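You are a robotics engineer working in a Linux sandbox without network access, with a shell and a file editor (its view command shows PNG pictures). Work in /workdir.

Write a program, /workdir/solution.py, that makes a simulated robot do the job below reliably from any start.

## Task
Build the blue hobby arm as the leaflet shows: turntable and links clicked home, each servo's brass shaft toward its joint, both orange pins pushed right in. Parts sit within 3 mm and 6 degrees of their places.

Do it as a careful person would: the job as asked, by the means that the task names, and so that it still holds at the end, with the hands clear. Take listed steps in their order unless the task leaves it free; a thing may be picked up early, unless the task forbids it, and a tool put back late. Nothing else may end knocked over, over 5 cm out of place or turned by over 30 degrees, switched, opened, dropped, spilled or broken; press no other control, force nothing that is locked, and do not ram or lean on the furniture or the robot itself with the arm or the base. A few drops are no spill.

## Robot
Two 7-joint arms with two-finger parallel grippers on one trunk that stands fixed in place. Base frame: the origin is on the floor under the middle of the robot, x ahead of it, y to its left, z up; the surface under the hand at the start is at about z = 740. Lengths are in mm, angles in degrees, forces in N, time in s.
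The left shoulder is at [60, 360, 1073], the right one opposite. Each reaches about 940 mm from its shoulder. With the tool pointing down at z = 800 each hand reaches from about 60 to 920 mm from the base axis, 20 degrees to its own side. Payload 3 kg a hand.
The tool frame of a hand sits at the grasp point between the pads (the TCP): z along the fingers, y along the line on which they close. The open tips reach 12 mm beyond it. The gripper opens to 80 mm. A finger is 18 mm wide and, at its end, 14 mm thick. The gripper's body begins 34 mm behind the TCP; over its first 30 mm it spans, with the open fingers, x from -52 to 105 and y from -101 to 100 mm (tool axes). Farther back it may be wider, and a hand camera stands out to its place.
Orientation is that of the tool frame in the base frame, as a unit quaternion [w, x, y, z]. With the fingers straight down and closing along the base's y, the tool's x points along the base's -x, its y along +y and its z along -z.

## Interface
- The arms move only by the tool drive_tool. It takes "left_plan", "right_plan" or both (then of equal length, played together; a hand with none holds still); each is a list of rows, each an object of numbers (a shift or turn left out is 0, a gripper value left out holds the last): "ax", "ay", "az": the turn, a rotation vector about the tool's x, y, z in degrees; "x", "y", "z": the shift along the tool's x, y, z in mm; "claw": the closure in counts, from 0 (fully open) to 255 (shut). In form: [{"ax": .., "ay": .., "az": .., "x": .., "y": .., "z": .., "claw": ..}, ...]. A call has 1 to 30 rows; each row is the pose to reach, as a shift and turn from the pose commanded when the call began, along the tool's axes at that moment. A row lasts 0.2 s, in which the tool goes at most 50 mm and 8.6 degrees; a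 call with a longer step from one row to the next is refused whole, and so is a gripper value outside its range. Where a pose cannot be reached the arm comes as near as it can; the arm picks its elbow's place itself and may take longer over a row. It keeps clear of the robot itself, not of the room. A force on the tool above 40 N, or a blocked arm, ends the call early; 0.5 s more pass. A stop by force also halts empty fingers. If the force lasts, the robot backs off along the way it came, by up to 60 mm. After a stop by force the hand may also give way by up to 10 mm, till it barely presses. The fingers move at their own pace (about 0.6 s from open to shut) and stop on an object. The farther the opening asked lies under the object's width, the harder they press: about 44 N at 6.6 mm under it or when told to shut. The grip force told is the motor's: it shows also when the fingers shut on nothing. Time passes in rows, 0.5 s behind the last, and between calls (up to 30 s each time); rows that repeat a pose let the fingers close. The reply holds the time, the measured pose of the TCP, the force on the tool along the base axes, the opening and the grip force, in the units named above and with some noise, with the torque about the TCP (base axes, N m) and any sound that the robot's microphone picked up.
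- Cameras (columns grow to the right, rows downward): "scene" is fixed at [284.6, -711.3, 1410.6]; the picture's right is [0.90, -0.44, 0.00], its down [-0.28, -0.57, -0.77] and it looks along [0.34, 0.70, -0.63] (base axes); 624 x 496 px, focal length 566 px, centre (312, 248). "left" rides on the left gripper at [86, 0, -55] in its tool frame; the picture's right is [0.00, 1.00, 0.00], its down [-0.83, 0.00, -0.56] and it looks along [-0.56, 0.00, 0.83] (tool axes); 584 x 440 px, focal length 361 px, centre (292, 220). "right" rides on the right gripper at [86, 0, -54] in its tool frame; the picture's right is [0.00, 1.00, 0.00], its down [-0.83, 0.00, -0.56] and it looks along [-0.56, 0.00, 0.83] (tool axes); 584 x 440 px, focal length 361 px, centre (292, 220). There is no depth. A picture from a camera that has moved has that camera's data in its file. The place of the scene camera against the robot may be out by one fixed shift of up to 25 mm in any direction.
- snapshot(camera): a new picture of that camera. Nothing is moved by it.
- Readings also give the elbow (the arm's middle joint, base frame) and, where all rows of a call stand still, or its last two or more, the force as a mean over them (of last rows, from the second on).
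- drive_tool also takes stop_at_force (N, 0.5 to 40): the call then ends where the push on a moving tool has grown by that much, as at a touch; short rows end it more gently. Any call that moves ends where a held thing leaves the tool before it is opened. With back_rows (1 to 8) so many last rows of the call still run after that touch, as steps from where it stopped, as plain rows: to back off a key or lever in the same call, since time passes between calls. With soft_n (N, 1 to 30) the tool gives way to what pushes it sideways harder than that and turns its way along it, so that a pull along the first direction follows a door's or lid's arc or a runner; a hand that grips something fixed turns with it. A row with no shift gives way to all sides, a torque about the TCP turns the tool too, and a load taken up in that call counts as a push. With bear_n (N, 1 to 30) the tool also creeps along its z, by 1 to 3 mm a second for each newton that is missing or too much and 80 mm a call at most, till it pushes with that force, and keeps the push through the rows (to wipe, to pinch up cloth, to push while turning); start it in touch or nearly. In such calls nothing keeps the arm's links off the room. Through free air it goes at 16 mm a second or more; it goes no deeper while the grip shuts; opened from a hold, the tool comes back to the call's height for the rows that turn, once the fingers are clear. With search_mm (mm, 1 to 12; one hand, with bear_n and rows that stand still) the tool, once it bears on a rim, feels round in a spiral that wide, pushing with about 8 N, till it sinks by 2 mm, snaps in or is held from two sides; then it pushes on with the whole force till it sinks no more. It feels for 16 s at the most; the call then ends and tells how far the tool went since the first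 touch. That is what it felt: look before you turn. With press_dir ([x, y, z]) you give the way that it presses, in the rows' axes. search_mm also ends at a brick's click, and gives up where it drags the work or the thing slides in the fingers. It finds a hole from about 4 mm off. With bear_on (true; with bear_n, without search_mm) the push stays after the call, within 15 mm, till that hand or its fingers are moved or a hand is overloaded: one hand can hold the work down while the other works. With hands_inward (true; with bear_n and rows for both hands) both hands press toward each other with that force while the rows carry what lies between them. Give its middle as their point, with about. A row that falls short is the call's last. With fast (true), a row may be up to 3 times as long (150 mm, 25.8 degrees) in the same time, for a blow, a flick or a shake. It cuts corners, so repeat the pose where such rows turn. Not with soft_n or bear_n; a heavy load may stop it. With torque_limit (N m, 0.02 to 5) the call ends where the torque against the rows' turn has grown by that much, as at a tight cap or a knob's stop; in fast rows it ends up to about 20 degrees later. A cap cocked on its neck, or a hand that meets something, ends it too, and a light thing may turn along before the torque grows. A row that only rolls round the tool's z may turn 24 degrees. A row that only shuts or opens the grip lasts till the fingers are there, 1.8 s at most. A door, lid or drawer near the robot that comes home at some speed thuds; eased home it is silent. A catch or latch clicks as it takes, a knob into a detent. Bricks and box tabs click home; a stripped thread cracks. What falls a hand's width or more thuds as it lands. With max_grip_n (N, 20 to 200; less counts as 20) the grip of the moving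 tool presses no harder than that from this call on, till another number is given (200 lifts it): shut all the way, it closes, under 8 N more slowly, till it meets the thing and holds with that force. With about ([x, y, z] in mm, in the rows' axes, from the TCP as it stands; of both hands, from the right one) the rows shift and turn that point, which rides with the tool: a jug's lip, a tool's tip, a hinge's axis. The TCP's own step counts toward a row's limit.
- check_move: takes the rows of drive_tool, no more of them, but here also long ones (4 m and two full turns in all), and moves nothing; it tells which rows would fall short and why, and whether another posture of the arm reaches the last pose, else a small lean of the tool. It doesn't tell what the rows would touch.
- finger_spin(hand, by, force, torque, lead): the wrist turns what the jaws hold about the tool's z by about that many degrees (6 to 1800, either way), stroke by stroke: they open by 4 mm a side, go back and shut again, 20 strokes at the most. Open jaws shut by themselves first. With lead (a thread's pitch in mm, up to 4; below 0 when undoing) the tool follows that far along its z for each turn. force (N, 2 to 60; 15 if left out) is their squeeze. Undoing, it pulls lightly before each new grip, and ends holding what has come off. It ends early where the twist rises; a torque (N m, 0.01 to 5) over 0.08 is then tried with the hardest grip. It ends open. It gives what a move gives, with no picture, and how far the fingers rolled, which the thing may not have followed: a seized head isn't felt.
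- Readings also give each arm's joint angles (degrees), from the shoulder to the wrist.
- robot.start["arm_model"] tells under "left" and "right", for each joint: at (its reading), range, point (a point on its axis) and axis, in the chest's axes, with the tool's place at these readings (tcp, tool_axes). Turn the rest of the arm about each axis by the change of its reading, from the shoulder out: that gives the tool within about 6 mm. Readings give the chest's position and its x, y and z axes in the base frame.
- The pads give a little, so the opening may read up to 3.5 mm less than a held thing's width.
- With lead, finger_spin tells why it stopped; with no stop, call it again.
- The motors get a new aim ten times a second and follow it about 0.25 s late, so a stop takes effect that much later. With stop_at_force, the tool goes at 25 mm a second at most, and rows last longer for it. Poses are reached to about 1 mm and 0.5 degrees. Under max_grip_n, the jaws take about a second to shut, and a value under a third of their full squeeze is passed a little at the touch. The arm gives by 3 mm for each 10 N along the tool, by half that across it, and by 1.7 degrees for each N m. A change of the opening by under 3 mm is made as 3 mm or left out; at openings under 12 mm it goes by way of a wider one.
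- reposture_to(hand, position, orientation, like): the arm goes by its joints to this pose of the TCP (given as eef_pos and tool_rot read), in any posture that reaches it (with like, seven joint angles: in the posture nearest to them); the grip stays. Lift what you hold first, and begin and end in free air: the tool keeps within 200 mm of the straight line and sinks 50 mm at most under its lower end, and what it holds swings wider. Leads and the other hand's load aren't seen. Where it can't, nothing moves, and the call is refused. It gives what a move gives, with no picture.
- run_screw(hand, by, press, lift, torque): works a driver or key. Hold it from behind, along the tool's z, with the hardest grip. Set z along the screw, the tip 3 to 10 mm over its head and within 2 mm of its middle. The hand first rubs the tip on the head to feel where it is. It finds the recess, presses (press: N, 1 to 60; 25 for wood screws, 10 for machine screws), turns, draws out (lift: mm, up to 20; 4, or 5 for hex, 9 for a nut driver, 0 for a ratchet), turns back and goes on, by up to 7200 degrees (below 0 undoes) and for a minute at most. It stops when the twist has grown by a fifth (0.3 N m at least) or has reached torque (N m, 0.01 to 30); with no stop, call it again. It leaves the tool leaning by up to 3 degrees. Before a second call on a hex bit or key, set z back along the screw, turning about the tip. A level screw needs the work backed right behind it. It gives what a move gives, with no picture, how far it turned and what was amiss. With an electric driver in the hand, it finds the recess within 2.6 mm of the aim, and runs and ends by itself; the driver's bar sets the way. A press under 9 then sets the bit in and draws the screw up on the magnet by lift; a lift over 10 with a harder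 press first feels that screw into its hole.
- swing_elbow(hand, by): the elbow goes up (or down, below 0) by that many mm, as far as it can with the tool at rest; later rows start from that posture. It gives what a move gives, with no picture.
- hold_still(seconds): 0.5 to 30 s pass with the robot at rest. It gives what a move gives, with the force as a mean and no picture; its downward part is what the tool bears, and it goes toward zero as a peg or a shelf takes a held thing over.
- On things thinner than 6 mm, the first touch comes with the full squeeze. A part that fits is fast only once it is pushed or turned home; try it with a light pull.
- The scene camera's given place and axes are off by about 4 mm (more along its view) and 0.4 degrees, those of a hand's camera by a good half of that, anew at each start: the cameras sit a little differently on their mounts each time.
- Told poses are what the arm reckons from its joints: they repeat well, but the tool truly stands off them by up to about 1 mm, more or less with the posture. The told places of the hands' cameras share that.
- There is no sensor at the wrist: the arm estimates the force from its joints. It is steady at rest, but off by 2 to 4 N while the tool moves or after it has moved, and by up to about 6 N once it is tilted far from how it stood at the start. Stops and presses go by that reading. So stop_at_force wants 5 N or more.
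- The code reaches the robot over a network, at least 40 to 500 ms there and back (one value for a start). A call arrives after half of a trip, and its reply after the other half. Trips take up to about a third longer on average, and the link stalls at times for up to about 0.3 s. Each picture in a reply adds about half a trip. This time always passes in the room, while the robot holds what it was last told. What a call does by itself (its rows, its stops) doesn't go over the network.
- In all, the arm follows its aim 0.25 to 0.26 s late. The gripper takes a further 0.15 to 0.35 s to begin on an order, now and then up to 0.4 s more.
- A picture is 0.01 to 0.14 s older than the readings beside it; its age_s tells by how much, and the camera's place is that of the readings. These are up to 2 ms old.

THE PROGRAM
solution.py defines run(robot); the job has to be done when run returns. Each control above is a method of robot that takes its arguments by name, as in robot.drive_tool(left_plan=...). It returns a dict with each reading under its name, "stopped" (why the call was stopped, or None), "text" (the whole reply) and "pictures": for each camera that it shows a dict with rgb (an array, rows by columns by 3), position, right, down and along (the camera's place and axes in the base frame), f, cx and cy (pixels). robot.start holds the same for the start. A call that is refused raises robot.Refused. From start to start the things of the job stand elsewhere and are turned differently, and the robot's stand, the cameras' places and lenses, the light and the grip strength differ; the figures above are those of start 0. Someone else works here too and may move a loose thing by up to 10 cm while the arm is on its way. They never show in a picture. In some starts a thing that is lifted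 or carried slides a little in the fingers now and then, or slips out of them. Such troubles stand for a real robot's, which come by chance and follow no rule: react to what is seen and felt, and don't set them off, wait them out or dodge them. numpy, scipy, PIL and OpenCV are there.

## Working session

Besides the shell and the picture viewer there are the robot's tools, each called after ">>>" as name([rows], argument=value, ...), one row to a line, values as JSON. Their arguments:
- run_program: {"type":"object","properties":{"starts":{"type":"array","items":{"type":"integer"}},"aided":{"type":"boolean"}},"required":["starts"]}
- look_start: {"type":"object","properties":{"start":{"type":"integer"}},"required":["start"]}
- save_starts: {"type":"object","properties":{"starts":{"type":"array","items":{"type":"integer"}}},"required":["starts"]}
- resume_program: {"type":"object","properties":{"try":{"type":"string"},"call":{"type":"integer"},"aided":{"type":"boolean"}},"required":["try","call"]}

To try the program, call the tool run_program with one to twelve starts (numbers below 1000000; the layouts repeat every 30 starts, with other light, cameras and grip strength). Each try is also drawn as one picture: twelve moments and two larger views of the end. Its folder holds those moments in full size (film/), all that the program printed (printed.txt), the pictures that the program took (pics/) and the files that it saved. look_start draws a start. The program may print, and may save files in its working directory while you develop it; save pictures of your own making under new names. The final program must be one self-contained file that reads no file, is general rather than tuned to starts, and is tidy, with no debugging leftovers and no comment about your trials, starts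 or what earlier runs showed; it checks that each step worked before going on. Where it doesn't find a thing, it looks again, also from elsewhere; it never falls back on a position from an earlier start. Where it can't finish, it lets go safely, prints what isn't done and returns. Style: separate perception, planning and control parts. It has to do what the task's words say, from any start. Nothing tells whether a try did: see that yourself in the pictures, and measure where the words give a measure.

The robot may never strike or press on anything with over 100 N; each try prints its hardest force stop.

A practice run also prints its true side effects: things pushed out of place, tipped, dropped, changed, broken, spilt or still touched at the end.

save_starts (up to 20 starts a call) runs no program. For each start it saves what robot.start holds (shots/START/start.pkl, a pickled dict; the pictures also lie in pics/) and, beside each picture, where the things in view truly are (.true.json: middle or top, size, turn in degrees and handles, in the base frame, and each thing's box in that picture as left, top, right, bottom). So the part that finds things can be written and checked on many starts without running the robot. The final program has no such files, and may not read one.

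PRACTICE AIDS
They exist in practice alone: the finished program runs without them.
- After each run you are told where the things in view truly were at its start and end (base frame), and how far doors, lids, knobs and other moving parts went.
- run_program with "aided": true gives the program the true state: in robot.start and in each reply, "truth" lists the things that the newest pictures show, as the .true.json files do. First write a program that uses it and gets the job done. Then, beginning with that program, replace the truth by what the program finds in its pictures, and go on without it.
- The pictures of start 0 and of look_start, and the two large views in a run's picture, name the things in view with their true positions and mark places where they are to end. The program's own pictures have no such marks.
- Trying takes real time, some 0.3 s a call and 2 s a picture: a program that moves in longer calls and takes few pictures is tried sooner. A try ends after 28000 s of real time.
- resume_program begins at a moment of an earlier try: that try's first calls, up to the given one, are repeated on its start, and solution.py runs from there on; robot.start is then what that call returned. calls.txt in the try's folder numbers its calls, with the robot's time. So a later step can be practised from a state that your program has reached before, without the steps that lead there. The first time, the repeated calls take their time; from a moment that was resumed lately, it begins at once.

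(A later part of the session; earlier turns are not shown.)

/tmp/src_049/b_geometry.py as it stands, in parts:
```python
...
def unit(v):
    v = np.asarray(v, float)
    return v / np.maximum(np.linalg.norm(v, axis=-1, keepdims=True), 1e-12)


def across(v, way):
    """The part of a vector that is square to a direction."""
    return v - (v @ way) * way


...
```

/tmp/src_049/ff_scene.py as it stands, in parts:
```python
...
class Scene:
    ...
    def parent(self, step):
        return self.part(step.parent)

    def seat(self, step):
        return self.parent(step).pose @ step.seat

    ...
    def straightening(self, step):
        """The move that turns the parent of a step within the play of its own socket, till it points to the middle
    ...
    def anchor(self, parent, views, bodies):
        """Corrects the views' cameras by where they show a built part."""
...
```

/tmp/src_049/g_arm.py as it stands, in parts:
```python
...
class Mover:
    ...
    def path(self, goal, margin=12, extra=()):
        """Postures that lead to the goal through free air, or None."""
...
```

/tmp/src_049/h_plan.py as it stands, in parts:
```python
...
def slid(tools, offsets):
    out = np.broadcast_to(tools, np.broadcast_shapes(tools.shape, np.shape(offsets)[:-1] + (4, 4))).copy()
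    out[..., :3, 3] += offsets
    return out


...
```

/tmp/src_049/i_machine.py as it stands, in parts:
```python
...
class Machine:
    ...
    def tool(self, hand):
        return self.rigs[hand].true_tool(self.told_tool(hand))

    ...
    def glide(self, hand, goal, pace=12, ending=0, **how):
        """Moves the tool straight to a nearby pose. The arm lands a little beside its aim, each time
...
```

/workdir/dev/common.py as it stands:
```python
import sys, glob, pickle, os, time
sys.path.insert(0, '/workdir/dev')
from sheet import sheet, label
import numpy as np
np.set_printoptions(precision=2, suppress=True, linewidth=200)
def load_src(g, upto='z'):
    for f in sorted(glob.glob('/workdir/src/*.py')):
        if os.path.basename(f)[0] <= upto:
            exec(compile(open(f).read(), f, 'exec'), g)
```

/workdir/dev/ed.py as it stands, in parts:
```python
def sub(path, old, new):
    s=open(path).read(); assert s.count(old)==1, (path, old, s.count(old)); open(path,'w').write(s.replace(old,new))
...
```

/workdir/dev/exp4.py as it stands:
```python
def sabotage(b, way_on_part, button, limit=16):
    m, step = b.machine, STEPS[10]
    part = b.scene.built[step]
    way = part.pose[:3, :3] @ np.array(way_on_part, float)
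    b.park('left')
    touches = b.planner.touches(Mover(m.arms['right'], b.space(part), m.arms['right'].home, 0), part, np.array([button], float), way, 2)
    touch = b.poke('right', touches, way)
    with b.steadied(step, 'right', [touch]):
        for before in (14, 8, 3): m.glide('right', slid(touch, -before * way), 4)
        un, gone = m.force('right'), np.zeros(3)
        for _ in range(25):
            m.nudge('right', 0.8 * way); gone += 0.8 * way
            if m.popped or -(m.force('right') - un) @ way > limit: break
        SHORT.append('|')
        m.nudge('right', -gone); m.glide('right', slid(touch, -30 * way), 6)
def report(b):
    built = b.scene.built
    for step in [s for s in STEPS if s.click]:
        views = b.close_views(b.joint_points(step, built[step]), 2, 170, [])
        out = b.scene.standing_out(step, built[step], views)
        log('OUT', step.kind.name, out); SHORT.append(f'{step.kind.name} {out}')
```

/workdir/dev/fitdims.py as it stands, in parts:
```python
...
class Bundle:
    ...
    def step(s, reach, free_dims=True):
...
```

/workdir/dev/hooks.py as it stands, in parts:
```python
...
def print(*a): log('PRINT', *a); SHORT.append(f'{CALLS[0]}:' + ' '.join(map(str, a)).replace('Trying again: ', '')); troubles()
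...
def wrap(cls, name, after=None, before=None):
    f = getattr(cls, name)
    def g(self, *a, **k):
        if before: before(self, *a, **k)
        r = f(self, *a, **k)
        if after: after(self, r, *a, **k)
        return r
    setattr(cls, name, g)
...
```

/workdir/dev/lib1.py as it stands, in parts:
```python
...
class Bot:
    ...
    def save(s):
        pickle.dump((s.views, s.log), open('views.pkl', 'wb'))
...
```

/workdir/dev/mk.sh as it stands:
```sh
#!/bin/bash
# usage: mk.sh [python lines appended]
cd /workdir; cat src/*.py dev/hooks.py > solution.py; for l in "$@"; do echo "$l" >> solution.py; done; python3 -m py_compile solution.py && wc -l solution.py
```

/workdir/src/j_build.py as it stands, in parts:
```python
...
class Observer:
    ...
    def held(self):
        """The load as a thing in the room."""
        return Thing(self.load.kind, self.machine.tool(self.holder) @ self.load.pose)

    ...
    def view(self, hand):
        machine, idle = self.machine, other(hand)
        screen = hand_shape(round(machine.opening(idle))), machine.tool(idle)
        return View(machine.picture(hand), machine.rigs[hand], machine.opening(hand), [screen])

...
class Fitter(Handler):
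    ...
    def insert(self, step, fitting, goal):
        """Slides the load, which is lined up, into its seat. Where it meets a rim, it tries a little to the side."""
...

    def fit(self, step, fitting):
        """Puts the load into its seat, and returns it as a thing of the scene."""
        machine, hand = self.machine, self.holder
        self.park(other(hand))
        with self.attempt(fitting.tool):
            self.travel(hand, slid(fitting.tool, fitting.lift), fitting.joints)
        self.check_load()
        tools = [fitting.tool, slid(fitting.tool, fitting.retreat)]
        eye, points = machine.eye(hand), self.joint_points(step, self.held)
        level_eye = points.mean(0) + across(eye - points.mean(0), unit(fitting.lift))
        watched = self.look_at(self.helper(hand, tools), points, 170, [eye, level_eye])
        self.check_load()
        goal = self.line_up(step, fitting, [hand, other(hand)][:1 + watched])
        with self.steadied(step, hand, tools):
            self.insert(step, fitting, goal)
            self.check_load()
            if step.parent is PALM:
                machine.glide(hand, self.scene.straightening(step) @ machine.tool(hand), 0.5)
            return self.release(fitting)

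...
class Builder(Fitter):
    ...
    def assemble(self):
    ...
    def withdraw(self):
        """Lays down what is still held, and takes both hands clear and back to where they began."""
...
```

```bash
cd /workdir; sed -i 's/def sabotage(b, way_on_part, button, limit=16):/def sabotage(b, way_on_part, button, limit=16, n=10):/; s/STEPS\[10\]/STEPS[n]/' dev/exp4.py; cat > dev/exp5.py <<'E'
def _heard(self, r, control, **k):
    for l in r['text'].split('\n'):
        if l.startswith('heard'): SHORT.append(l[7:])
wrap(Machine, 'call', _heard)
wrap(Builder, 'press', None, lambda self, step, part, f: SHORT.append('>' + step.kind.name[:5]))
def EXPERIMENT(b):
    for n, way, button in ((11, (0,0,-1), (0,0,25.3)), (10, (0,0,-1), (10,0,25.3)), (11, (0,1,0), (5,-6.3,20)), (11, (0,0,-1), (0,0,25.3))):
        try: sabotage(b, way, button, n=n)
        except Exception as e: SHORT.append(repr(e)); continue
        b.is_done = False
        b.assemble()
    b.withdraw()
E
dev/mk.sh "RESUME='/workdir/runs/050_start147/cp951.pkl'" "$(cat dev/exp4.py dev/exp5.py)"
```

```text
2982 solution.py
```

>>> resume_program(try="050_start147", call=951)

```text
start 147: the program ran to its end; ended at 4017 s after 861 calls; force stops 0; side effects: none; picture: runs/062_start147/film.png
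truly, at the start (base frame, mm): base motor middle [615.0, 213.0, 755.0], turned -37.0 degrees; ring bearing middle [492.0, 87.0, 745.0], turned -75.0 degrees; large servo middle [720.0, 138.0, 760.0], turned -3.0 degrees; small servo middle [528.0, -19.0, 752.0], turned -122.0 degrees; gripper palm middle [663.0, -329.0, 756.0], turned -68.0 degrees; gripper finger middle [474.0, -271.0, 749.0], turned 104.0 degrees; gripper finger middle [787.0, -229.0, 749.0], turned -91.0 degrees; joint pin middle [556.0, -59.0, 748.0], turned -92.0 degrees; joint pin middle [594.0, -175.0, 748.0], turned -70.0 degrees; turntable middle [516.0, 203.0, 766.0], turned 113.0 degrees; upper arm link middle [741.0, -23.0, 760.0], turned 160.0 degrees; forearm link middle [661.0, -198.0, 748.0], turned 85.0 degrees; finger stand middle [565.0, -255.0, 747.0], turned -90.0 degrees; screw pack middle [555.0, 445.0, 748.0], turned -98.0 degrees; link stand middle [735.0, -135.0, 753.0], turned -90.0 degrees; target cup middle [545.0, -410.0, 762.0], turned 90.0 degrees
truly, at the end (base frame, mm): large servo middle [638.0, 15.0, 796.0], turned -90.0 degrees; small servo middle [632.0, -13.0, 887.0], turned -90.0 degrees; gripper palm middle [604.0, -106.0, 908.0], turned -90.0 degrees; gripper finger middle [582.0, -131.0, 914.0], turned -90.0 degrees; gripper finger middle [626.0, -131.0, 914.0], turned -90.0 degrees; joint pin middle [595.0, 15.0, 806.0], turned -93.0 degrees; joint pin middle [594.0, -13.0, 894.0], turned -87.0 degrees; turntable middle [620.0, 15.0, 796.0], turned -90.0 degrees; upper arm link middle [619.0, -2.0, 843.0], turned -90.0 degrees; forearm link middle [604.0, -61.0, 884.0], turned -90.0 degrees; finger stand middle [565.0, -255.0, 747.0], turned -90.0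 degrees; screw pack middle [555.0, 445.0, 748.0], turned -98.0 degrees; link stand middle [735.0, -135.0, 753.0], turned -90.0 degrees; target cup middle [545.0, -410.0, 762.0], turned 90.0 degrees; grease tin middle [675.0, 450.0, 748.0], turned -80.0 degrees; target cup middle [655.0, -410.0, 762.0], turned 90.0 degrees
truly, parts that move: white spares box right side turns from 90 (shut) to 0 (open) degrees: -0 at the start, -0 to -0 on the way, -0 at the end; white spares box front wall turns from 90 (shut) to 0 (open) degrees: -0 at the start, -0 to -0 on the way, -0 at the end; white spares box wall top turns from 90 (shut) to 0 (open) degrees: -0 at the start, -0 to -0 on the way, -0 at the end; white spares box back wall turns from 90 (shut) to 0 (open) degrees: -0 at the start, -0 to -0 on the way, -0 at the end; white spares box inner wall turns from 90 (shut) to 0 (open) degrees: -0 at the start, -0 to -0 on the way, -0 at the end; white spares box right back ear turns from 90 (shut) to 0 (open) degrees: 0 at the start, 0 to 0 on the way, 0 at the end; white spares box right front ear turns from 90 (shut) to 0 (open) degrees: -0 at the start, -0 to -0 on the way, -0 at the end; white spares box right lid wing turns from 90 (shut) to 0 (open) degrees: 0 at the start, 0 to 0 on the way, 0 at the end
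1812 calls 1610s; |; 1030:the gripper finger is not in its seat.; 1034:the gripper finger is not where it was.; pop, pop; |; thud, thud; RECLICK; >large; >upper; snap; >forea; snap; >joint; >joint; 1341:the gripper finger is not in its seat.; 1345:the gripper finger is not where it was.; pop; |; RECLICK; >large; >upper; snap; >forea; pop; |; RECLICK; >large; >upper; snap; >forea
```

```bash
cd /workdir; sed -n 1,62p runs/062_start147/log.txt | cut -c1-130 | awk 'NR>10'; grep -n "thud" -B8 -A3 runs/062_start147/log.txt | cut -c1-150 | head -30
```

```text
[963 570s]     drive r {} [583.3, -112.9, 939.9] F [-0.7, -2.3, -0.6] w 0.0 
[964 571s]     drive r {} [582.9, -112.6, 939.1] F [-0.3, -2.5, -0.6] w 0.0 
[965 573s]     drive r {} [582.7, -112.2, 938.2] F [-0.1, -2.3, -0.9] w 0.0 
[966 574s]     drive r {} [583.5, -112.0, 937.3] F [0.1, -2.0, -1.0] w 0.0 
[967 575s]     drive r {} [583.6, -112.9, 936.5] F [-0.3, -2.0, -1.5] w 0.0 
[968 576s]     drive r {} [583.1, -112.8, 936.0] F [-0.3, -1.8, -1.4] w 0.0 
[969 577s]     drive r {} [583.4, -112.5, 934.5] F [-1.1, -2.1, -1.7] w 0.0 
[970 578s]     drive r {} [582.7, -112.4, 934.3] F [-0.6, -1.9, -2.0] w 0.0 
[971 579s]     drive r {} [583.0, -112.8, 933.5] F [-0.8, -2.4, -1.5] w 0.0 
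[972 580s]     drive r {} [583.1, -112.0, 933.0] F [-0.7, -2.3, -1.0] w 0.0 
[973 581s]     drive r {} [582.7, -112.5, 931.5] F [-0.8, -1.9, -0.6] w 0.0 
[974 582s]     drive r {} [582.7, -112.5, 931.6] F [-0.8, -1.8, -0.6] w 0.0 
[975 583s]     drive r {} [583.2, -112.2, 930.4] F [-0.6, -2.4, -1.2] w 0.0 
[976 586s]     drive r {} [583.0, -112.1, 929.8] F [-0.8, -2.6, -1.2] w 0.0 
[977 587s]     drive r {} [583.2, -112.5, 929.1] F [-0.8, -2.2, -0.5] w 0.0 
[978 588s]     drive r {} [583.2, -112.3, 927.9] F [-0.6, -2.2, -1.1] w 0.0 
[979 589s]     drive r {} [583.2, -112.9, 927.5] F [-0.4, -2.0, -1.4] w 0.0 
[980 591s]     drive r {} [583.0, -112.0, 926.3] F [0.0, -3.0, -1.7] w 0.0 
[981 592s]     drive r {} [583.3, -112.7, 925.7] F [-0.4, -3.1, -1.7] w 0.0 
[982 593s]     drive r {} [582.8, -112.6, 925.2] F [-0.2, -3.3, -1.9] w 0.0 
[983 594s]     drive r {} [583.1, -112.2, 923.8] F [-0.1, -3.0, -1.3] w 0.0 
[984 596s]     drive r {} [583.5, -112.3, 923.5] F [-2.1, -4.8, 2.5] w 0.0 
[985 598s]     drive r {} [583.5, -112.3, 923.5] F [-1.7, -3.8, 1.5] w 0.0 
[986 600s]     drive r {} [583.2, -112.3, 923.4] F [-1.4, -4.1, 3.3] w 0.0 
[987 603s]     drive r {} [583.3, -112.0, 940.8] F [0.6, -1.8, -3.3] w 0.0 
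[988 605s]     drive r {} [583.1, -113.1, 968.2] F [-2.5, -1.5, -2.4] w 0.0 
[989 606s]     drive l {} [621.9, 48.3, 818.5] F [1.4, -1.3, -0.8] w 0.0 
[989 606s] CHECKPOINT
[996 614s] anchor turntable sup 0.71 [0.7, 0.72] like 0.98 n 1065 wob [0.3, 0.2] [0.1, -0.0, -0.1, -0.3, -0.0, 0.3]
[996 614s] misplacement out/aside/angle [0.05 0.34 0.77]
[1000 620s] anchor turntable sup 0.59 [0.58, 0.6] like 0.97 n 974 wob [0.3, 0.3] [-0.1, -0.0, 0.0, 0.0, 0.0, 0.0]
[1000 620s] misplacement out/aside/angle [0.81 0.64 3.66]
[1008 628s] anchor upper arm sup 0.76 [0.73, 0.77] like 0.99 n 720 wob [0.3, 0.3] [0.0, -0.3, -0.0, -0.0, -0.2, 0.0]
[1008 628s] misplacement out/aside/angle [0.81 0.59 3.28]
[1014 635s] anchor upper arm sup 0.73 [0.74, 0.71] like 0.96 n 859 wob [0.2, 0.3] [-0.0, 0.2, -0.0, -0.0, 0.2, -0.0]
[1014 635s] misplacement out/aside/angle [0.28 0.86 2.46]
[1018 641s] anchor forearm sup 0.74 [0.63, 0.83] like 0.99 n 475 wob [0.1, 0.3] [-0.2, -0.1, -0.0, -0.1, 0.3, -0.0]
[1018 641s] misplacement out/aside/angle [-0.01  0.74  0.53]
[1022 645s] anchor gripper palm sup 0.62 [0.63, 0.61] like 0.69 n 882 wob [0.2, 0.4] [0.1, 0.0, -0.1, 0.1, -0.6, -0.3]
[1022 646s] misplacement out/aside/angle [0.01 0.27 0.5 ]
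[1026 650s] anchor gripper palm sup 0.59 [0.62, 0.56] like 0.68 n 819 wob [0.2, 0.2] [0.1, 0.0, 0.0, 0.3, 0.5, 0.0]
[1026 650s] NOT SEEN IN SEAT
[1030 656s] anchor gripper palm sup 0.66 [0.63, 0.68] like 0.79 n 771 wob [0.3, 0.4] [-0.1, 0.3, 0.1, 0.0, -0.1, 0.1]
[1030 656s] NOT SEEN IN SEAT
[1030 656s] PRINT Trying again: the gripper finger is not in its seat.
[1030 656s] CHECKPOINT
[1034 661s] review gripper finger None [-0.0, 0.0, -0.0, 0.0, 0.0, 0.0]
[1034 661s] PRINT Trying again: the gripper finger is not where it was.
[1034 661s] CHECKPOINT
[1042 670s] search gripper finger (array([-214., -262.,   -5.]), array([-0.01, -1.  ,  0.  ]))
[1042 670s] CHECKPOINT
[1048 676s] review gripper finger sup 0.64 [0.68, 0.61] like 1.00 n 409 wob [0.4, 0.3] [-0.2, -0.1, 0.5, -0.6, -0.0, -0.3]
134-[1148 806s]     drive r {} [625.4, -120.8, 941.8] F [0.7, -1.0, -1.4] w 0.0 
135-[1149 807s]     drive r {} [624.7, -120.7, 941.1] F [1.0, -0.9, -1.3] w 0.0 
136-[1150 808s]     drive r {} [625.0, -120.5, 940.5] F [0.4, -0.5, -1.1] w 0.0 
137-[1151 809s]     drive r {} [625.6, -120.9, 939.8] F [0.7, -0.2, -1.2] w 0.0 
138-[1152 811s]     drive r {} [625.7, -120.9, 938.9] F [0.4, 0.0, 1.5] w 0.0 
139-[1153 813s]     drive r {} [625.8, -120.9, 938.9] F [0.7, -0.5, 2.6] w 0.0 
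140-[1154 814s]     drive r {} [625.9, -121.0, 938.7] F [0.5, -0.8, 4.1] w 0.0 
141-[1155 815s]     drive r {} [626.2, -119.4, 938.7] F [-0.7, -2.1, -0.3] w 0.0 heard: pop, pop
142:[1156 817s]     drive r {} [626.1, -121.0, 941.0] F [0.3, -2.2, -1.3] w 0.0 heard: thud, thud
143-[1157 819s]     drive r {} [625.0, -120.7, 969.2] F [0.7, -1.0, -2.3] w 0.0 
144-[1158 820s]     drive l {} [622.1, 48.3, 818.9] F [1.2, -0.5, -0.6] w 0.0 
145-[1158 820s] CHECKPOINT
```

```bash
cd /workdir; cat dev/palmstat.py | head -40; ls runs/*/log.txt | awk -F/ '{print $2}' | cut -c1-3 | uniq -c | tail -22 | tr '\n' ' '; for r in 050_start140 050_start143 050_start147; do echo $r; awk '/FIT gripper palm/{f=1} f' runs/$r/log.txt | grep "FIT\|anchor gripper\|anchor forearm\|mispl\|straighten\|CREEP" | cut -c1-130 | sed 's/sup .* wob \[[^]]*\]//' ; done | tail -90
```

```text
import sys,re; sys.path.insert(0,'/workdir/dev')
from common import *
load_src(globals())
rows=[]
yaw=lambda T: math.degrees(math.atan2(T[1,0],T[0,0]))
for d in sorted(sum([glob.glob(f'/workdir/runs/{a}*') for a in sys.argv[1:]],[])):
    cps=sorted(glob.glob(d+'/cp*.pkl'),key=lambda p:int(os.path.basename(p)[2:-4]))
    S={}
    for cp in cps:
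        st=pickle.load(open(cp,'rb')); S.setdefault(len(st['built']),st)
    if 12 not in S or 10 not in S or 11 not in S: continue
    L=open(d+'/log.txt').read(); s=[float(x) for x in re.findall(r'straighten (\S+)',L)]
    rel=[]
    for n in (10,11,12):
        P={k:S[n]['things'][i][1] for k,i in S[n]['built'].items()}
        rel.append(yaw(inverse(P[6])@P[9]))
    seats={BASE:S[12]['things'][0][1]}; N={}
    for i,x in enumerate(STEPS): N[i]=seats[x.kind]=seats[x.parent]@x.seat
    mid=np.array([18.55+20.5,0,0])
    straight=apply(inverse(N[9])@P[6]@STEPS[9].seat,mid)[1]
    lat=(inverse(P[6]@STEPS[9].seat)@P[9])[:2,3]
    f=[(apply(inverse(N[i])@P[i],FINGER.shape.centre)-FINGER.shape.centre)[:2] for i in (10,11)]
    fy=[yaw(inverse(P[9])@P[i]) for i in (10,11)]
    hands=re.findall(r'FIT gripper finger (\w)',L)
    rows.append([*rel,*s[-2:],straight,*lat,*f[0],*f[1],*fy])
    print(d[-11:],'rel',np.round(rel,1),'str',s,'straight %.1f'%straight,'lat',lat.round(1),'f',f[0].round(1),f[1].round(1),'fy',np.round(fy,1),''.join(hands))
r=np.array(rows); print('mean',r.mean(0)); print('sd  ',r.std(0))
      4 034       1 035       1 036       1 037       8 038       8 039       9 040      12 041      10 042      10 043       1 044       1 045       1 046       3 050       1 051       1 053       1 057       1 058       1 059       1 060       1 061       1 062 [906 938s] CREEP 8.4/0.3 [3.4, -1.9, 3.5] 
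[911 943s] CREEP 8.3/0.4 [2.7, -0.6, 3.4] 
[923 955s] CREEP 0.0/0.6 [1.4, -0.5, 1.0] 
[923 955s] straighten -1.1
[933 966s] anchor gripper palm  [0.1, -0.2, -0.1, -0.4, 0.3, -1.2]
[933 966s] misplacement out/aside/angle [0.08 0.02 0.48]
[937 970s] misplacement out/aside/angle [-165.71  253.84   62.28]
[944 976s] FIT gripper finger right grip [10.  0. 24.] w13 tilt 0 open 27 cost 0.4+0.8 at [ 682.6 -119.8  925.4]
[950 982s] anchor gripper palm  [-0.1, -0.1, -0.0, 0.2, 0.0, 0.1]
[950 982s] misplacement out/aside/angle [23.27  1.07  0.9 ]
[972 1009s] CREEP 0.2/0.4 [-0.1, 0.7, 0.3] 
[972 1009s] straighten -0.0
[982 1020s] anchor gripper palm  [-0.1, -0.3, 0.3, -0.1, 0.0, 0.8]
[982 1020s] misplacement out/aside/angle [-0.11  0.54  1.29]
[990 1027s] misplacement out/aside/angle [0.04 0.53 1.31]
[996 1033s] misplacement out/aside/angle [0.5  0.41 3.17]
[1003 1039s] misplacement out/aside/angle [0.81 0.64 3.62]
[1007 1044s] misplacement out/aside/angle [0.2  0.57 1.28]
[1011 1048s] anchor forearm  [-0.1, -0.1, -0.2, 0.0, 0.1, -0.1]
[1011 1049s] misplacement out/aside/angle [0.21 0.57 0.82]
[1015 1053s] anchor gripper palm  [0.0, -0.0, 0.1, -0.3, -0.5, -0.2]
[1015 1053s] misplacement out/aside/angle [0.34 0.28 0.83]
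[1019 1057s] anchor gripper palm  [0.1, -0.2, 0.3, 0.2, 0.2, 0.0]
[1019 1057s] misplacement out/aside/angle [-0.11  0.44  1.79]
050_start143
[799 912s] FIT gripper palm right grip [ 0.  0. 35.] w11.6 tilt 40 open 26 cost 1.3+0.5 at [ 654.6 -142.4  924.7]
[806 919s] anchor forearm  [0.0, -0.1, 0.0, 0.0, 0.2, 0.1]
[806 919s] misplacement out/aside/angle [27.88  1.81  1.51]
[832 948s] CREEP -0.1/0.5 [0.7, -3.4, 0.2] 
[841 957s] anchor forearm  [-0.1, -0.1, -0.1, -0.1, 0.0, 0.1]
[841 958s] misplacement out/aside/angle [0.13 0.28 0.27]
[846 962s] misplacement out/aside/angle [-166.13  247.94  106.46]
[853 968s] FIT gripper finger right grip [10.  0. 24.] w13 tilt 0 open 27 cost 0.4+0.8 at [ 677.2 -170.5  925.6]
[860 976s] anchor gripper palm  [-0.0, 0.0, -0.1, 0.5, 0.1, -0.1]
[860 976s] misplacement out/aside/angle [24.98  0.37  0.44]
[883 1004s] CREEP 0.2/0.4 [0.4, 1.9, 0.4] 
[883 1004s] straighten -1.0
[893 1015s] anchor gripper palm  [0.0, 0.1, 0.0, -1.0, -0.3, -0.3]
[893 1015s] misplacement out/aside/angle [0.06 0.57 1.23]
[897 1019s] misplacement out/aside/angle [-164.5   275.46  157.34]
[904 1025s] FIT gripper finger right grip [10.  0. 24.] w13 tilt 0 open 27 cost 1.0+0.8 at [ 633.  -170.4  925.6]
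[910 1033s] anchor gripper palm  [-0.1, -0.3, -0.1, 1.0, 0.6, -0.1]
[910 1033s] misplacement out/aside/angle [24.86  0.68  1.19]
[933 1063s] CREEP 0.2/0.3 [-1.9, 0.9, -0.8] 
[933 1063s] straighten -0.6
[943 1077s] anchor gripper palm  [0.1, -0.3, 0.2, -0.3, -0.6, 1.8]
[943 1077s] misplacement out/aside/angle [0.21 0.69 1.95]
[947 1082s] misplacement out/aside/angle [0.19 0.16 0.42]
[953 1087s] misplacement out/aside/angle [0.55 0.48 2.97]
[959 1093s] misplacement out/aside/angle [0.64 0.41 3.31]
[965 1099s] misplacement out/aside/angle [0.21 0.62 0.55]
[969 1103s] anchor forearm  [-0.2, -0.3, -0.2, -0.0, -0.2, -0.1]
[969 1103s] misplacement out/aside/angle [0.39 0.38 1.82]
[973 1109s] anchor gripper palm  [0.0, -0.1, -0.1, -0.9, -0.2, -0.3]
[973 1109s] misplacement out/aside/angle [0.34 0.52 0.14]
[977 1113s] anchor gripper palm  [0.2, 0.2, 0.2, 0.3, -0.0, 0.2]
[977 1114s] misplacement out/aside/angle [0.17 0.62 2.03]
050_start147
[812 927s] FIT gripper palm right grip [ 2.  0. 40.] w11.6 tilt 0 open 26 cost 0.1+0.3 at [604.5 -94.1 929.9]
[818 933s] anchor forearm  [-0.1, -0.2, -0.2, 0.3, -0.0, -0.2]
[818 933s] misplacement out/aside/angle [29.13  0.44  0.37]
[844 965s] CREEP 0.0/0.2 [1.8, 0.9, 1.9] 
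[853 975s] anchor forearm  [0.0, -0.0, 0.1, -0.2, -0.3, -0.2]
[853 976s] misplacement out/aside/angle [0.05 0.72 0.4 ]
[857 982s] misplacement out/aside/angle [-164.33  189.26   11.57]
[864 988s] FIT gripper finger right grip [20.  0. 29.] w55 tilt 0 open 69 cost 0.1+0.2 at [ 626.1 -132.2  930.8]
[869 993s] anchor gripper palm  [0.1, 0.0, -0.1, 0.4, 0.3, 0.2]
[869 993s] misplacement out/aside/angle [24.24  0.17  1.97]
[891 1022s] CREEP -0.5/0.4 [0.4, 0.7, 0.9] 
[891 1022s] straighten -0.5
[901 1034s] anchor gripper palm  [0.2, 0.0, 0.2, -0.4, -0.6, -0.4]
[901 1034s] misplacement out/aside/angle [-0.05  0.21  1.24]
[906 1040s] misplacement out/aside/angle [-163.79  178.04  165.92]
[914 1047s] FIT gripper finger right grip [10.  0. 24.] w13 tilt 0 open 27 cost 0.4+0.8 at [ 582.1 -121.7  925.9]
[920 1054s] anchor gripper palm  [-0.0, 0.2, -0.2, 0.1, 0.3, 0.1]
[920 1055s] misplacement out/aside/angle [24.06  1.2   1.01]
[941 1088s] CREEP 0.1/0.3 [-0.7, -1.5, -0.2] 
[941 1088s] straighten -0.2
[951 1101s] anchor gripper palm  [0.5, 0.0, 0.1, -0.3, -0.5, 3.4]
[951 1101s] misplacement out/aside/angle [0.03 1.53 4.37]
[959 1110s] misplacement out/aside/angle [-0.    0.45  0.76]
[963 1115s] misplacement out/aside/angle [0.78 0.51 3.31]
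[971 1122s] misplacement out/aside/angle [0.67 0.61 2.91]
[977 1128s] misplacement out/aside/angle [0.19 0.6  1.69]
[982 1133s] anchor forearm  [-0.1, -0.1, 0.0, -0.0, 0.3, 0.0]
[982 1134s] misplacement out/aside/angle [0.34 0.69 3.81]
[986 1138s] anchor gripper palm  [0.1, -0.2, -0.1, -0.3, -0.0, 0.1]
[986 1139s] misplacement out/aside/angle [0.2  0.28 1.  ]
[990 1143s] anchor gripper palm  [0.0, 0.1, -0.1, 0.5, -0.3, -0.3]
[990 1144s] misplacement out/aside/angle [0.19 1.9  4.61]
```

```bash
cd /workdir; grep -n "^\[93[6-9] \|^\[94[0-5] " runs/050_start147/log.txt | cut -c1-170; ls runs/050_start147/*.jpg | tail -12 | tr '\n' ' '; sed -n 1,135p src/h_plan.py
```

```text
766:[936 1080s]     drive r {} [583.3, -123.1, 931.3] F [0.0, -0.4, -0.1] w 12.2 
767:[937 1081s]     drive r {} [583.5, -122.9, 929.7] F [-0.3, -1.9, -0.1] w 12.2 
768:[938 1083s]     drive r {} [583.1, -122.7, 928.1] F [-0.1, -2.0, -0.4] w 12.2 
769:[939 1085s]     drive r {} [583.3, -123.2, 927.5] F [-0.1, -1.2, -0.2] w 12.2 
770:[940 1086s]     drive r {} [583.0, -123.1, 927.0] F [0.1, -1.4, -0.1] w 12.2 
771:[941 1088s]     drive r {} [582.9, -122.8, 926.1] F [-0.7, -2.2, -0.5] w 12.2 
772:[941 1088s] CREEP 0.1/0.3 [-0.7, -1.5, -0.2] 
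773:[941 1088s] straighten -0.2
774:[942 1089s]     drive r {} [583.0, -122.8, 926.1] F [-0.7, -2.2, -0.5] w 12.2 
775:[943 1091s]     drive r {} [583.4, -122.6, 925.8] F [-1.1, -2.0, -0.5] w 27.2 
776:[944 1094s]     drive r {'stop_at_force': 12} [583.6, -123.4, 980.4] F [1.0, -0.3, -1.3] w 27.2 
777:[945 1095s]     drive l {} [622.6, 48.6, 818.8] F [1.7, -0.6, -0.7] w 0.0 
runs/050_start147/o901_measure.jpg runs/050_start147/o906_review.jpg runs/050_start147/o910_review.jpg runs/050_start147/o920_jaws.jpg runs/050_start147/o951_measure.jpg runs/050_start147/o959_measure.jpg runs/050_start147/o963_measure.jpg runs/050_start147/o971_measure.jpg runs/050_start147/o977_measure.jpg runs/050_start147/o982_measure.jpg runs/050_start147/o986_measure.jpg runs/050_start147/o990_measure.jpg 

class Grip:
    """A way to hold a thing: the tool's pose in the thing's frame, the width between the pads, and a cost.
    In a rough grip the thing may turn as the jaws close."""

    def __init__(self, tool, width, cost=0.0, is_rough=False):
        self.tool, self.width, self.cost, self.is_rough = tool, width, cost, is_rough

    def explains(self, opening):
        """Whether shut jaws that read this opening hold the thing so."""
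        return max(0 if self.is_rough else self.width - 4.5, EMPTY_JAWS) < opening < self.width + 2

    def opening(self, spare):
        return round(min(max(self.width + spare, 13), 80))


@lru_cache(None)
def grips_of(kind):
    grips, symmetric = [], len(kind.symmetries) > 1
    for middle, axis, width, cost in kind.sites:
        points, needs = hand_points(round(width + 4))
        along = unit(np.cross(axis, Y) if axis[2] else -Z)
        for closing in (axis,) if symmetric else (axis, -axis):
            level = pose(np.array([np.cross(closing, along), closing, along]).T, middle)
            for short, extra in ((0, 0), (4, 0.6), (7, 2)):
                tools = np.array([level @ turn(Y, angle) @ shift(0, 0, -PAD_MIDDLE - short)
                                  for angle in range(0, 360, 15 if symmetric else 10)])
                clear = (kind.shape.gap(apply(tools, points), 10) - needs).min(1) > 0
                grips += [Grip(tool, width, cost + extra) for tool in tools[clear]]
    return grips


def pinches(thing):
    """Rough grips, from all directions above a thing, on whatever of it comes between the pads."""
    points, normals, _ = thing.kind.skin
    leans = [np.eye(4)] + [turn(Z, heading) @ turn(Y, tilt) for tilt in (14, 28, 40) for heading in range(0, 360, 30)]
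    turns = np.array([lean @ pose(DOWNWARD) @ turn(Z, roll) for lean in leans for roll in range(0, 360, 20)])
    spots, grips = spread(points, 50), []
    for axes in (inverse(thing.pose) @ turns)[:, :3, :3]:
        local, facing = points @ axes, normals @ axes[:, 1]
        centres = local[spots] - 5 * Z
        between = (np.abs(local - centres[:, None] - 1.5 * Z) < (9, 34, 8.5)).all(2)
        contacts, costs = [], 0
        for side in (-1, 1):
            out = np.where(between, side * local[:, 1], -np.inf)
            touched = (out > out.max(1, keepdims=True) - 3) & (side * facing > 0.8)
            counts = np.maximum(touched.sum(1), 1)
            contacts.append(touched @ local / counts[:, None])
            contacts[-1][:, 1] = side * out.max(1)
            costs += np.where(counts > 4, 8 / counts + 8 * (1 - touched @ (side * facing) / counts), np.inf)
        span, centres[:, 1] = contacts[1] - contacts[0], (contacts[0] + contacts[1])[:, 1] / 2
        costs += np.linalg.norm(centres @ axes.T - thing.kind.mass_centre, axis=1) / 40
        opposed = np.isfinite(costs) & (np.hypot(span[:, 0], span[:, 2]) < 0.35 * span[:, 1] + 2)
        grips += [Grip(pose(axes, axes @ centres[i]), round(span[i, 1] + 1), costs[i], is_rough=True)
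                  for i in np.flatnonzero(opposed)]
    return grips


def slid(tools, offsets):
    out = np.broadcast_to(tools, np.broadcast_shapes(tools.shape, np.shape(offsets)[:-1] + (4, 4))).copy()
    out[..., :3, 3] += offsets
    return out


def track(tool, way, length):
    """Poses along a straight way, closer together at its start."""
    return slid(tool, np.array([0, 0.1, 0.24, 0.42, 0.68, 1])[:, None] * length * way)


def crowding(room):
    """The cost of having little spare room."""
    return np.where(room < 0, np.inf, 1.2 * np.exp(-np.maximum(room, 0) / 2.5))


def follows(arm, space, joints, goals):
    """Whether an arm can go from a posture to some nearby poses without a change of posture."""
    found, reached = arm.solve(np.array(goals), joints, ease=False, margin=4)
    return reached.all() and np.abs(found - joints).max() < 0.6 and space.arm_room(arm, found).min() > 0


class Access:
    """How a hand gets at a thing at some place: with which grip and posture, along which
    way (lift) the thing leaves the place, and along which (retreat) the empty hand does."""

    RETREAT = 55.0

    def __init__(self, arm, space, thing, grip, lift, joints, cost):
        self.arm, self.space, self.thing, self.grip, self.lift = arm, space, thing, grip, lift
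        self.joints, self.cost, self.tool = joints, cost, thing.pose @ grip.tool
        self.opening, self.retreat = grip.opening(14), -self.tool[:3, 2] * self.RETREAT

    @cached_property
    def extra(self):
        """What a close check adds to the cost; it also settles the opening and the retreat."""
        loaded = track(self.tool, self.lift, 1)
        rooms = self.space.hand_room(loaded, self.grip.width, 14)
        round_load = self.space.part_room(slid(self.thing.pose, self.lift)[None], self.thing.kind)[0]
        cost = (crowding(rooms.min() + 0.5) + crowding(rooms[-1] - 5) + crowding(round_load - 2)) / 2
        with_thing, least = self.space.plus(self.thing.body), np.inf
        for spare, dearer in ((14, 0), (7, 0.5)) if np.isfinite(cost) else ():
            for way in (-self.tool[:3, 2], unit(self.lift)):
                empty = track(self.tool, way, self.RETREAT)
                rooms = with_thing.hand_room(empty, self.grip.opening(spare), 14)
                own = dearer + crowding(rooms.min()) + crowding(rooms[-1] - 5) / 2
                if own < least - 0.05 and follows(self.arm, self.space, self.joints, [empty[-1], loaded[-1]]):
                    least, self.opening, self.retreat = own, self.grip.opening(spare), way * self.RETREAT
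        return float(cost + least)


class Combination:
    """Several choices, of which each is made at its best."""

    def __init__(self, cost, *choices):
        self.choices, self.cost = choices, cost + sum(min(option.cost for option in choice) for choice in choices)
        self.own_cost, self.chosen = cost, []

    @cached_property
    def extra(self):
        for choice in self.choices:
            self.chosen.append(best_of(choice, 12))
            if not self.chosen[-1]:
                return np.inf
        return self.own_cost + sum(option.cost + option.extra for option in self.chosen) - self.cost


def best_of(options, limit=120):
    """The cheapest of some options, with no more close checks than needed; None if all fail."""
    best, least = None, np.inf
    for option in sorted(options, key=lambda option: option.cost)[:limit]:
        if option.cost + 0.3 < least and option.cost + option.extra < least:
            best, least = option, option.cost + option.extra
    return best
```

```bash
cd /workdir; python3 - <<'E'
from PIL import Image
import numpy as np
ims=[np.array(Image.open(f'runs/050_start147/{n}.jpg')) for n in ['o920_jaws','o951_measure']]
Image.fromarray(np.vstack(ims)).save('m.png'); print(ims[0].shape)
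E
```

```text
(660, 1752, 3)
```

View /workdir/m.png

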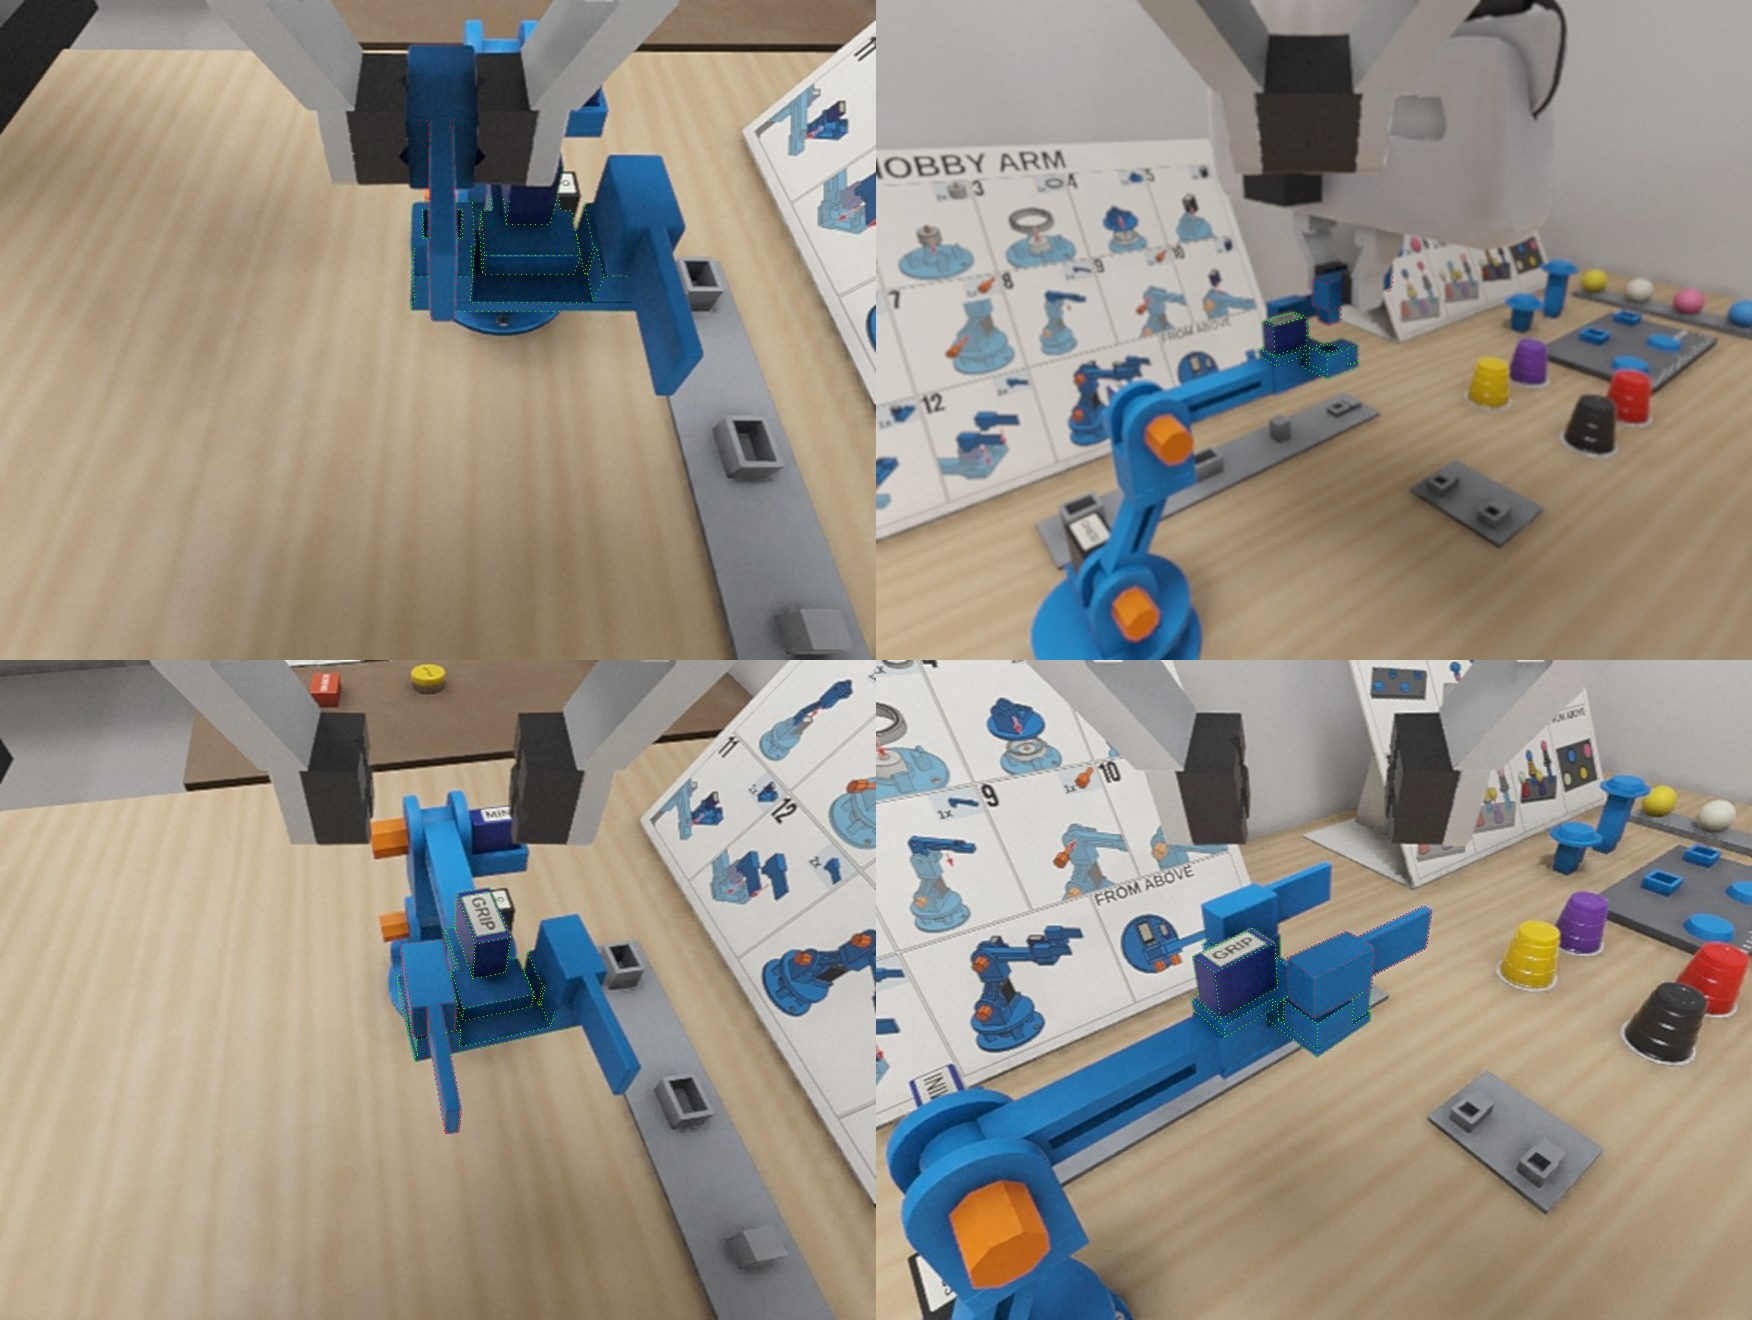

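```bash
cd /workdir; python3 - <<'E'
import sys; sys.path.insert(0,'dev')
from ed import *
p='src/j_build.py'
sub(p,'''    def fit(self, step, fitting):
        """Puts the load into''','''    def straighten(self, step):
        """Steers the parent by the load, which is in its socket, till the camera shows it pointing as it should."""
        machine, hand, scene = self.machine, self.holder, self.scene
        goal = scene.straightening(step) @ machine.tool(hand)
        for _ in range(3):
            machine.glide(hand, goal, 0.5)
            scene.anchor(scene.parent(step), [self.view(hand)], [self.held.body])
            rest = across((scene.straightening(step) @ scene.seat(step) - scene.seat(step))[:3, 3], Z)
            if np.linalg.norm(rest) < 0.8 or machine.popped:
                return
            goal = slid(goal, min(np.linalg.norm(rest), 1.2) * unit(rest))

    def fit(self, step, fitting):
        """Puts the load into''')
sub(p,'''                machine.glide(hand, self.scene.straightening(step) @ machine.tool(hand), 0.5)
''','''                self.straighten(step)
''')
E
cat >> dev/hooks.py <<'E'
def _heard(self, r, control, **k):
    for l in r['text'].split('\n'):
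        if l.startswith('heard') and l != 'heard: snap': SHORT.append(f'{CALLS[0]}:{l[7:]}')
wrap(Machine, 'call', _heard)
E
dev/mk.sh "MAX_TROUBLES=14"
```

```text
2965 solution.py
```

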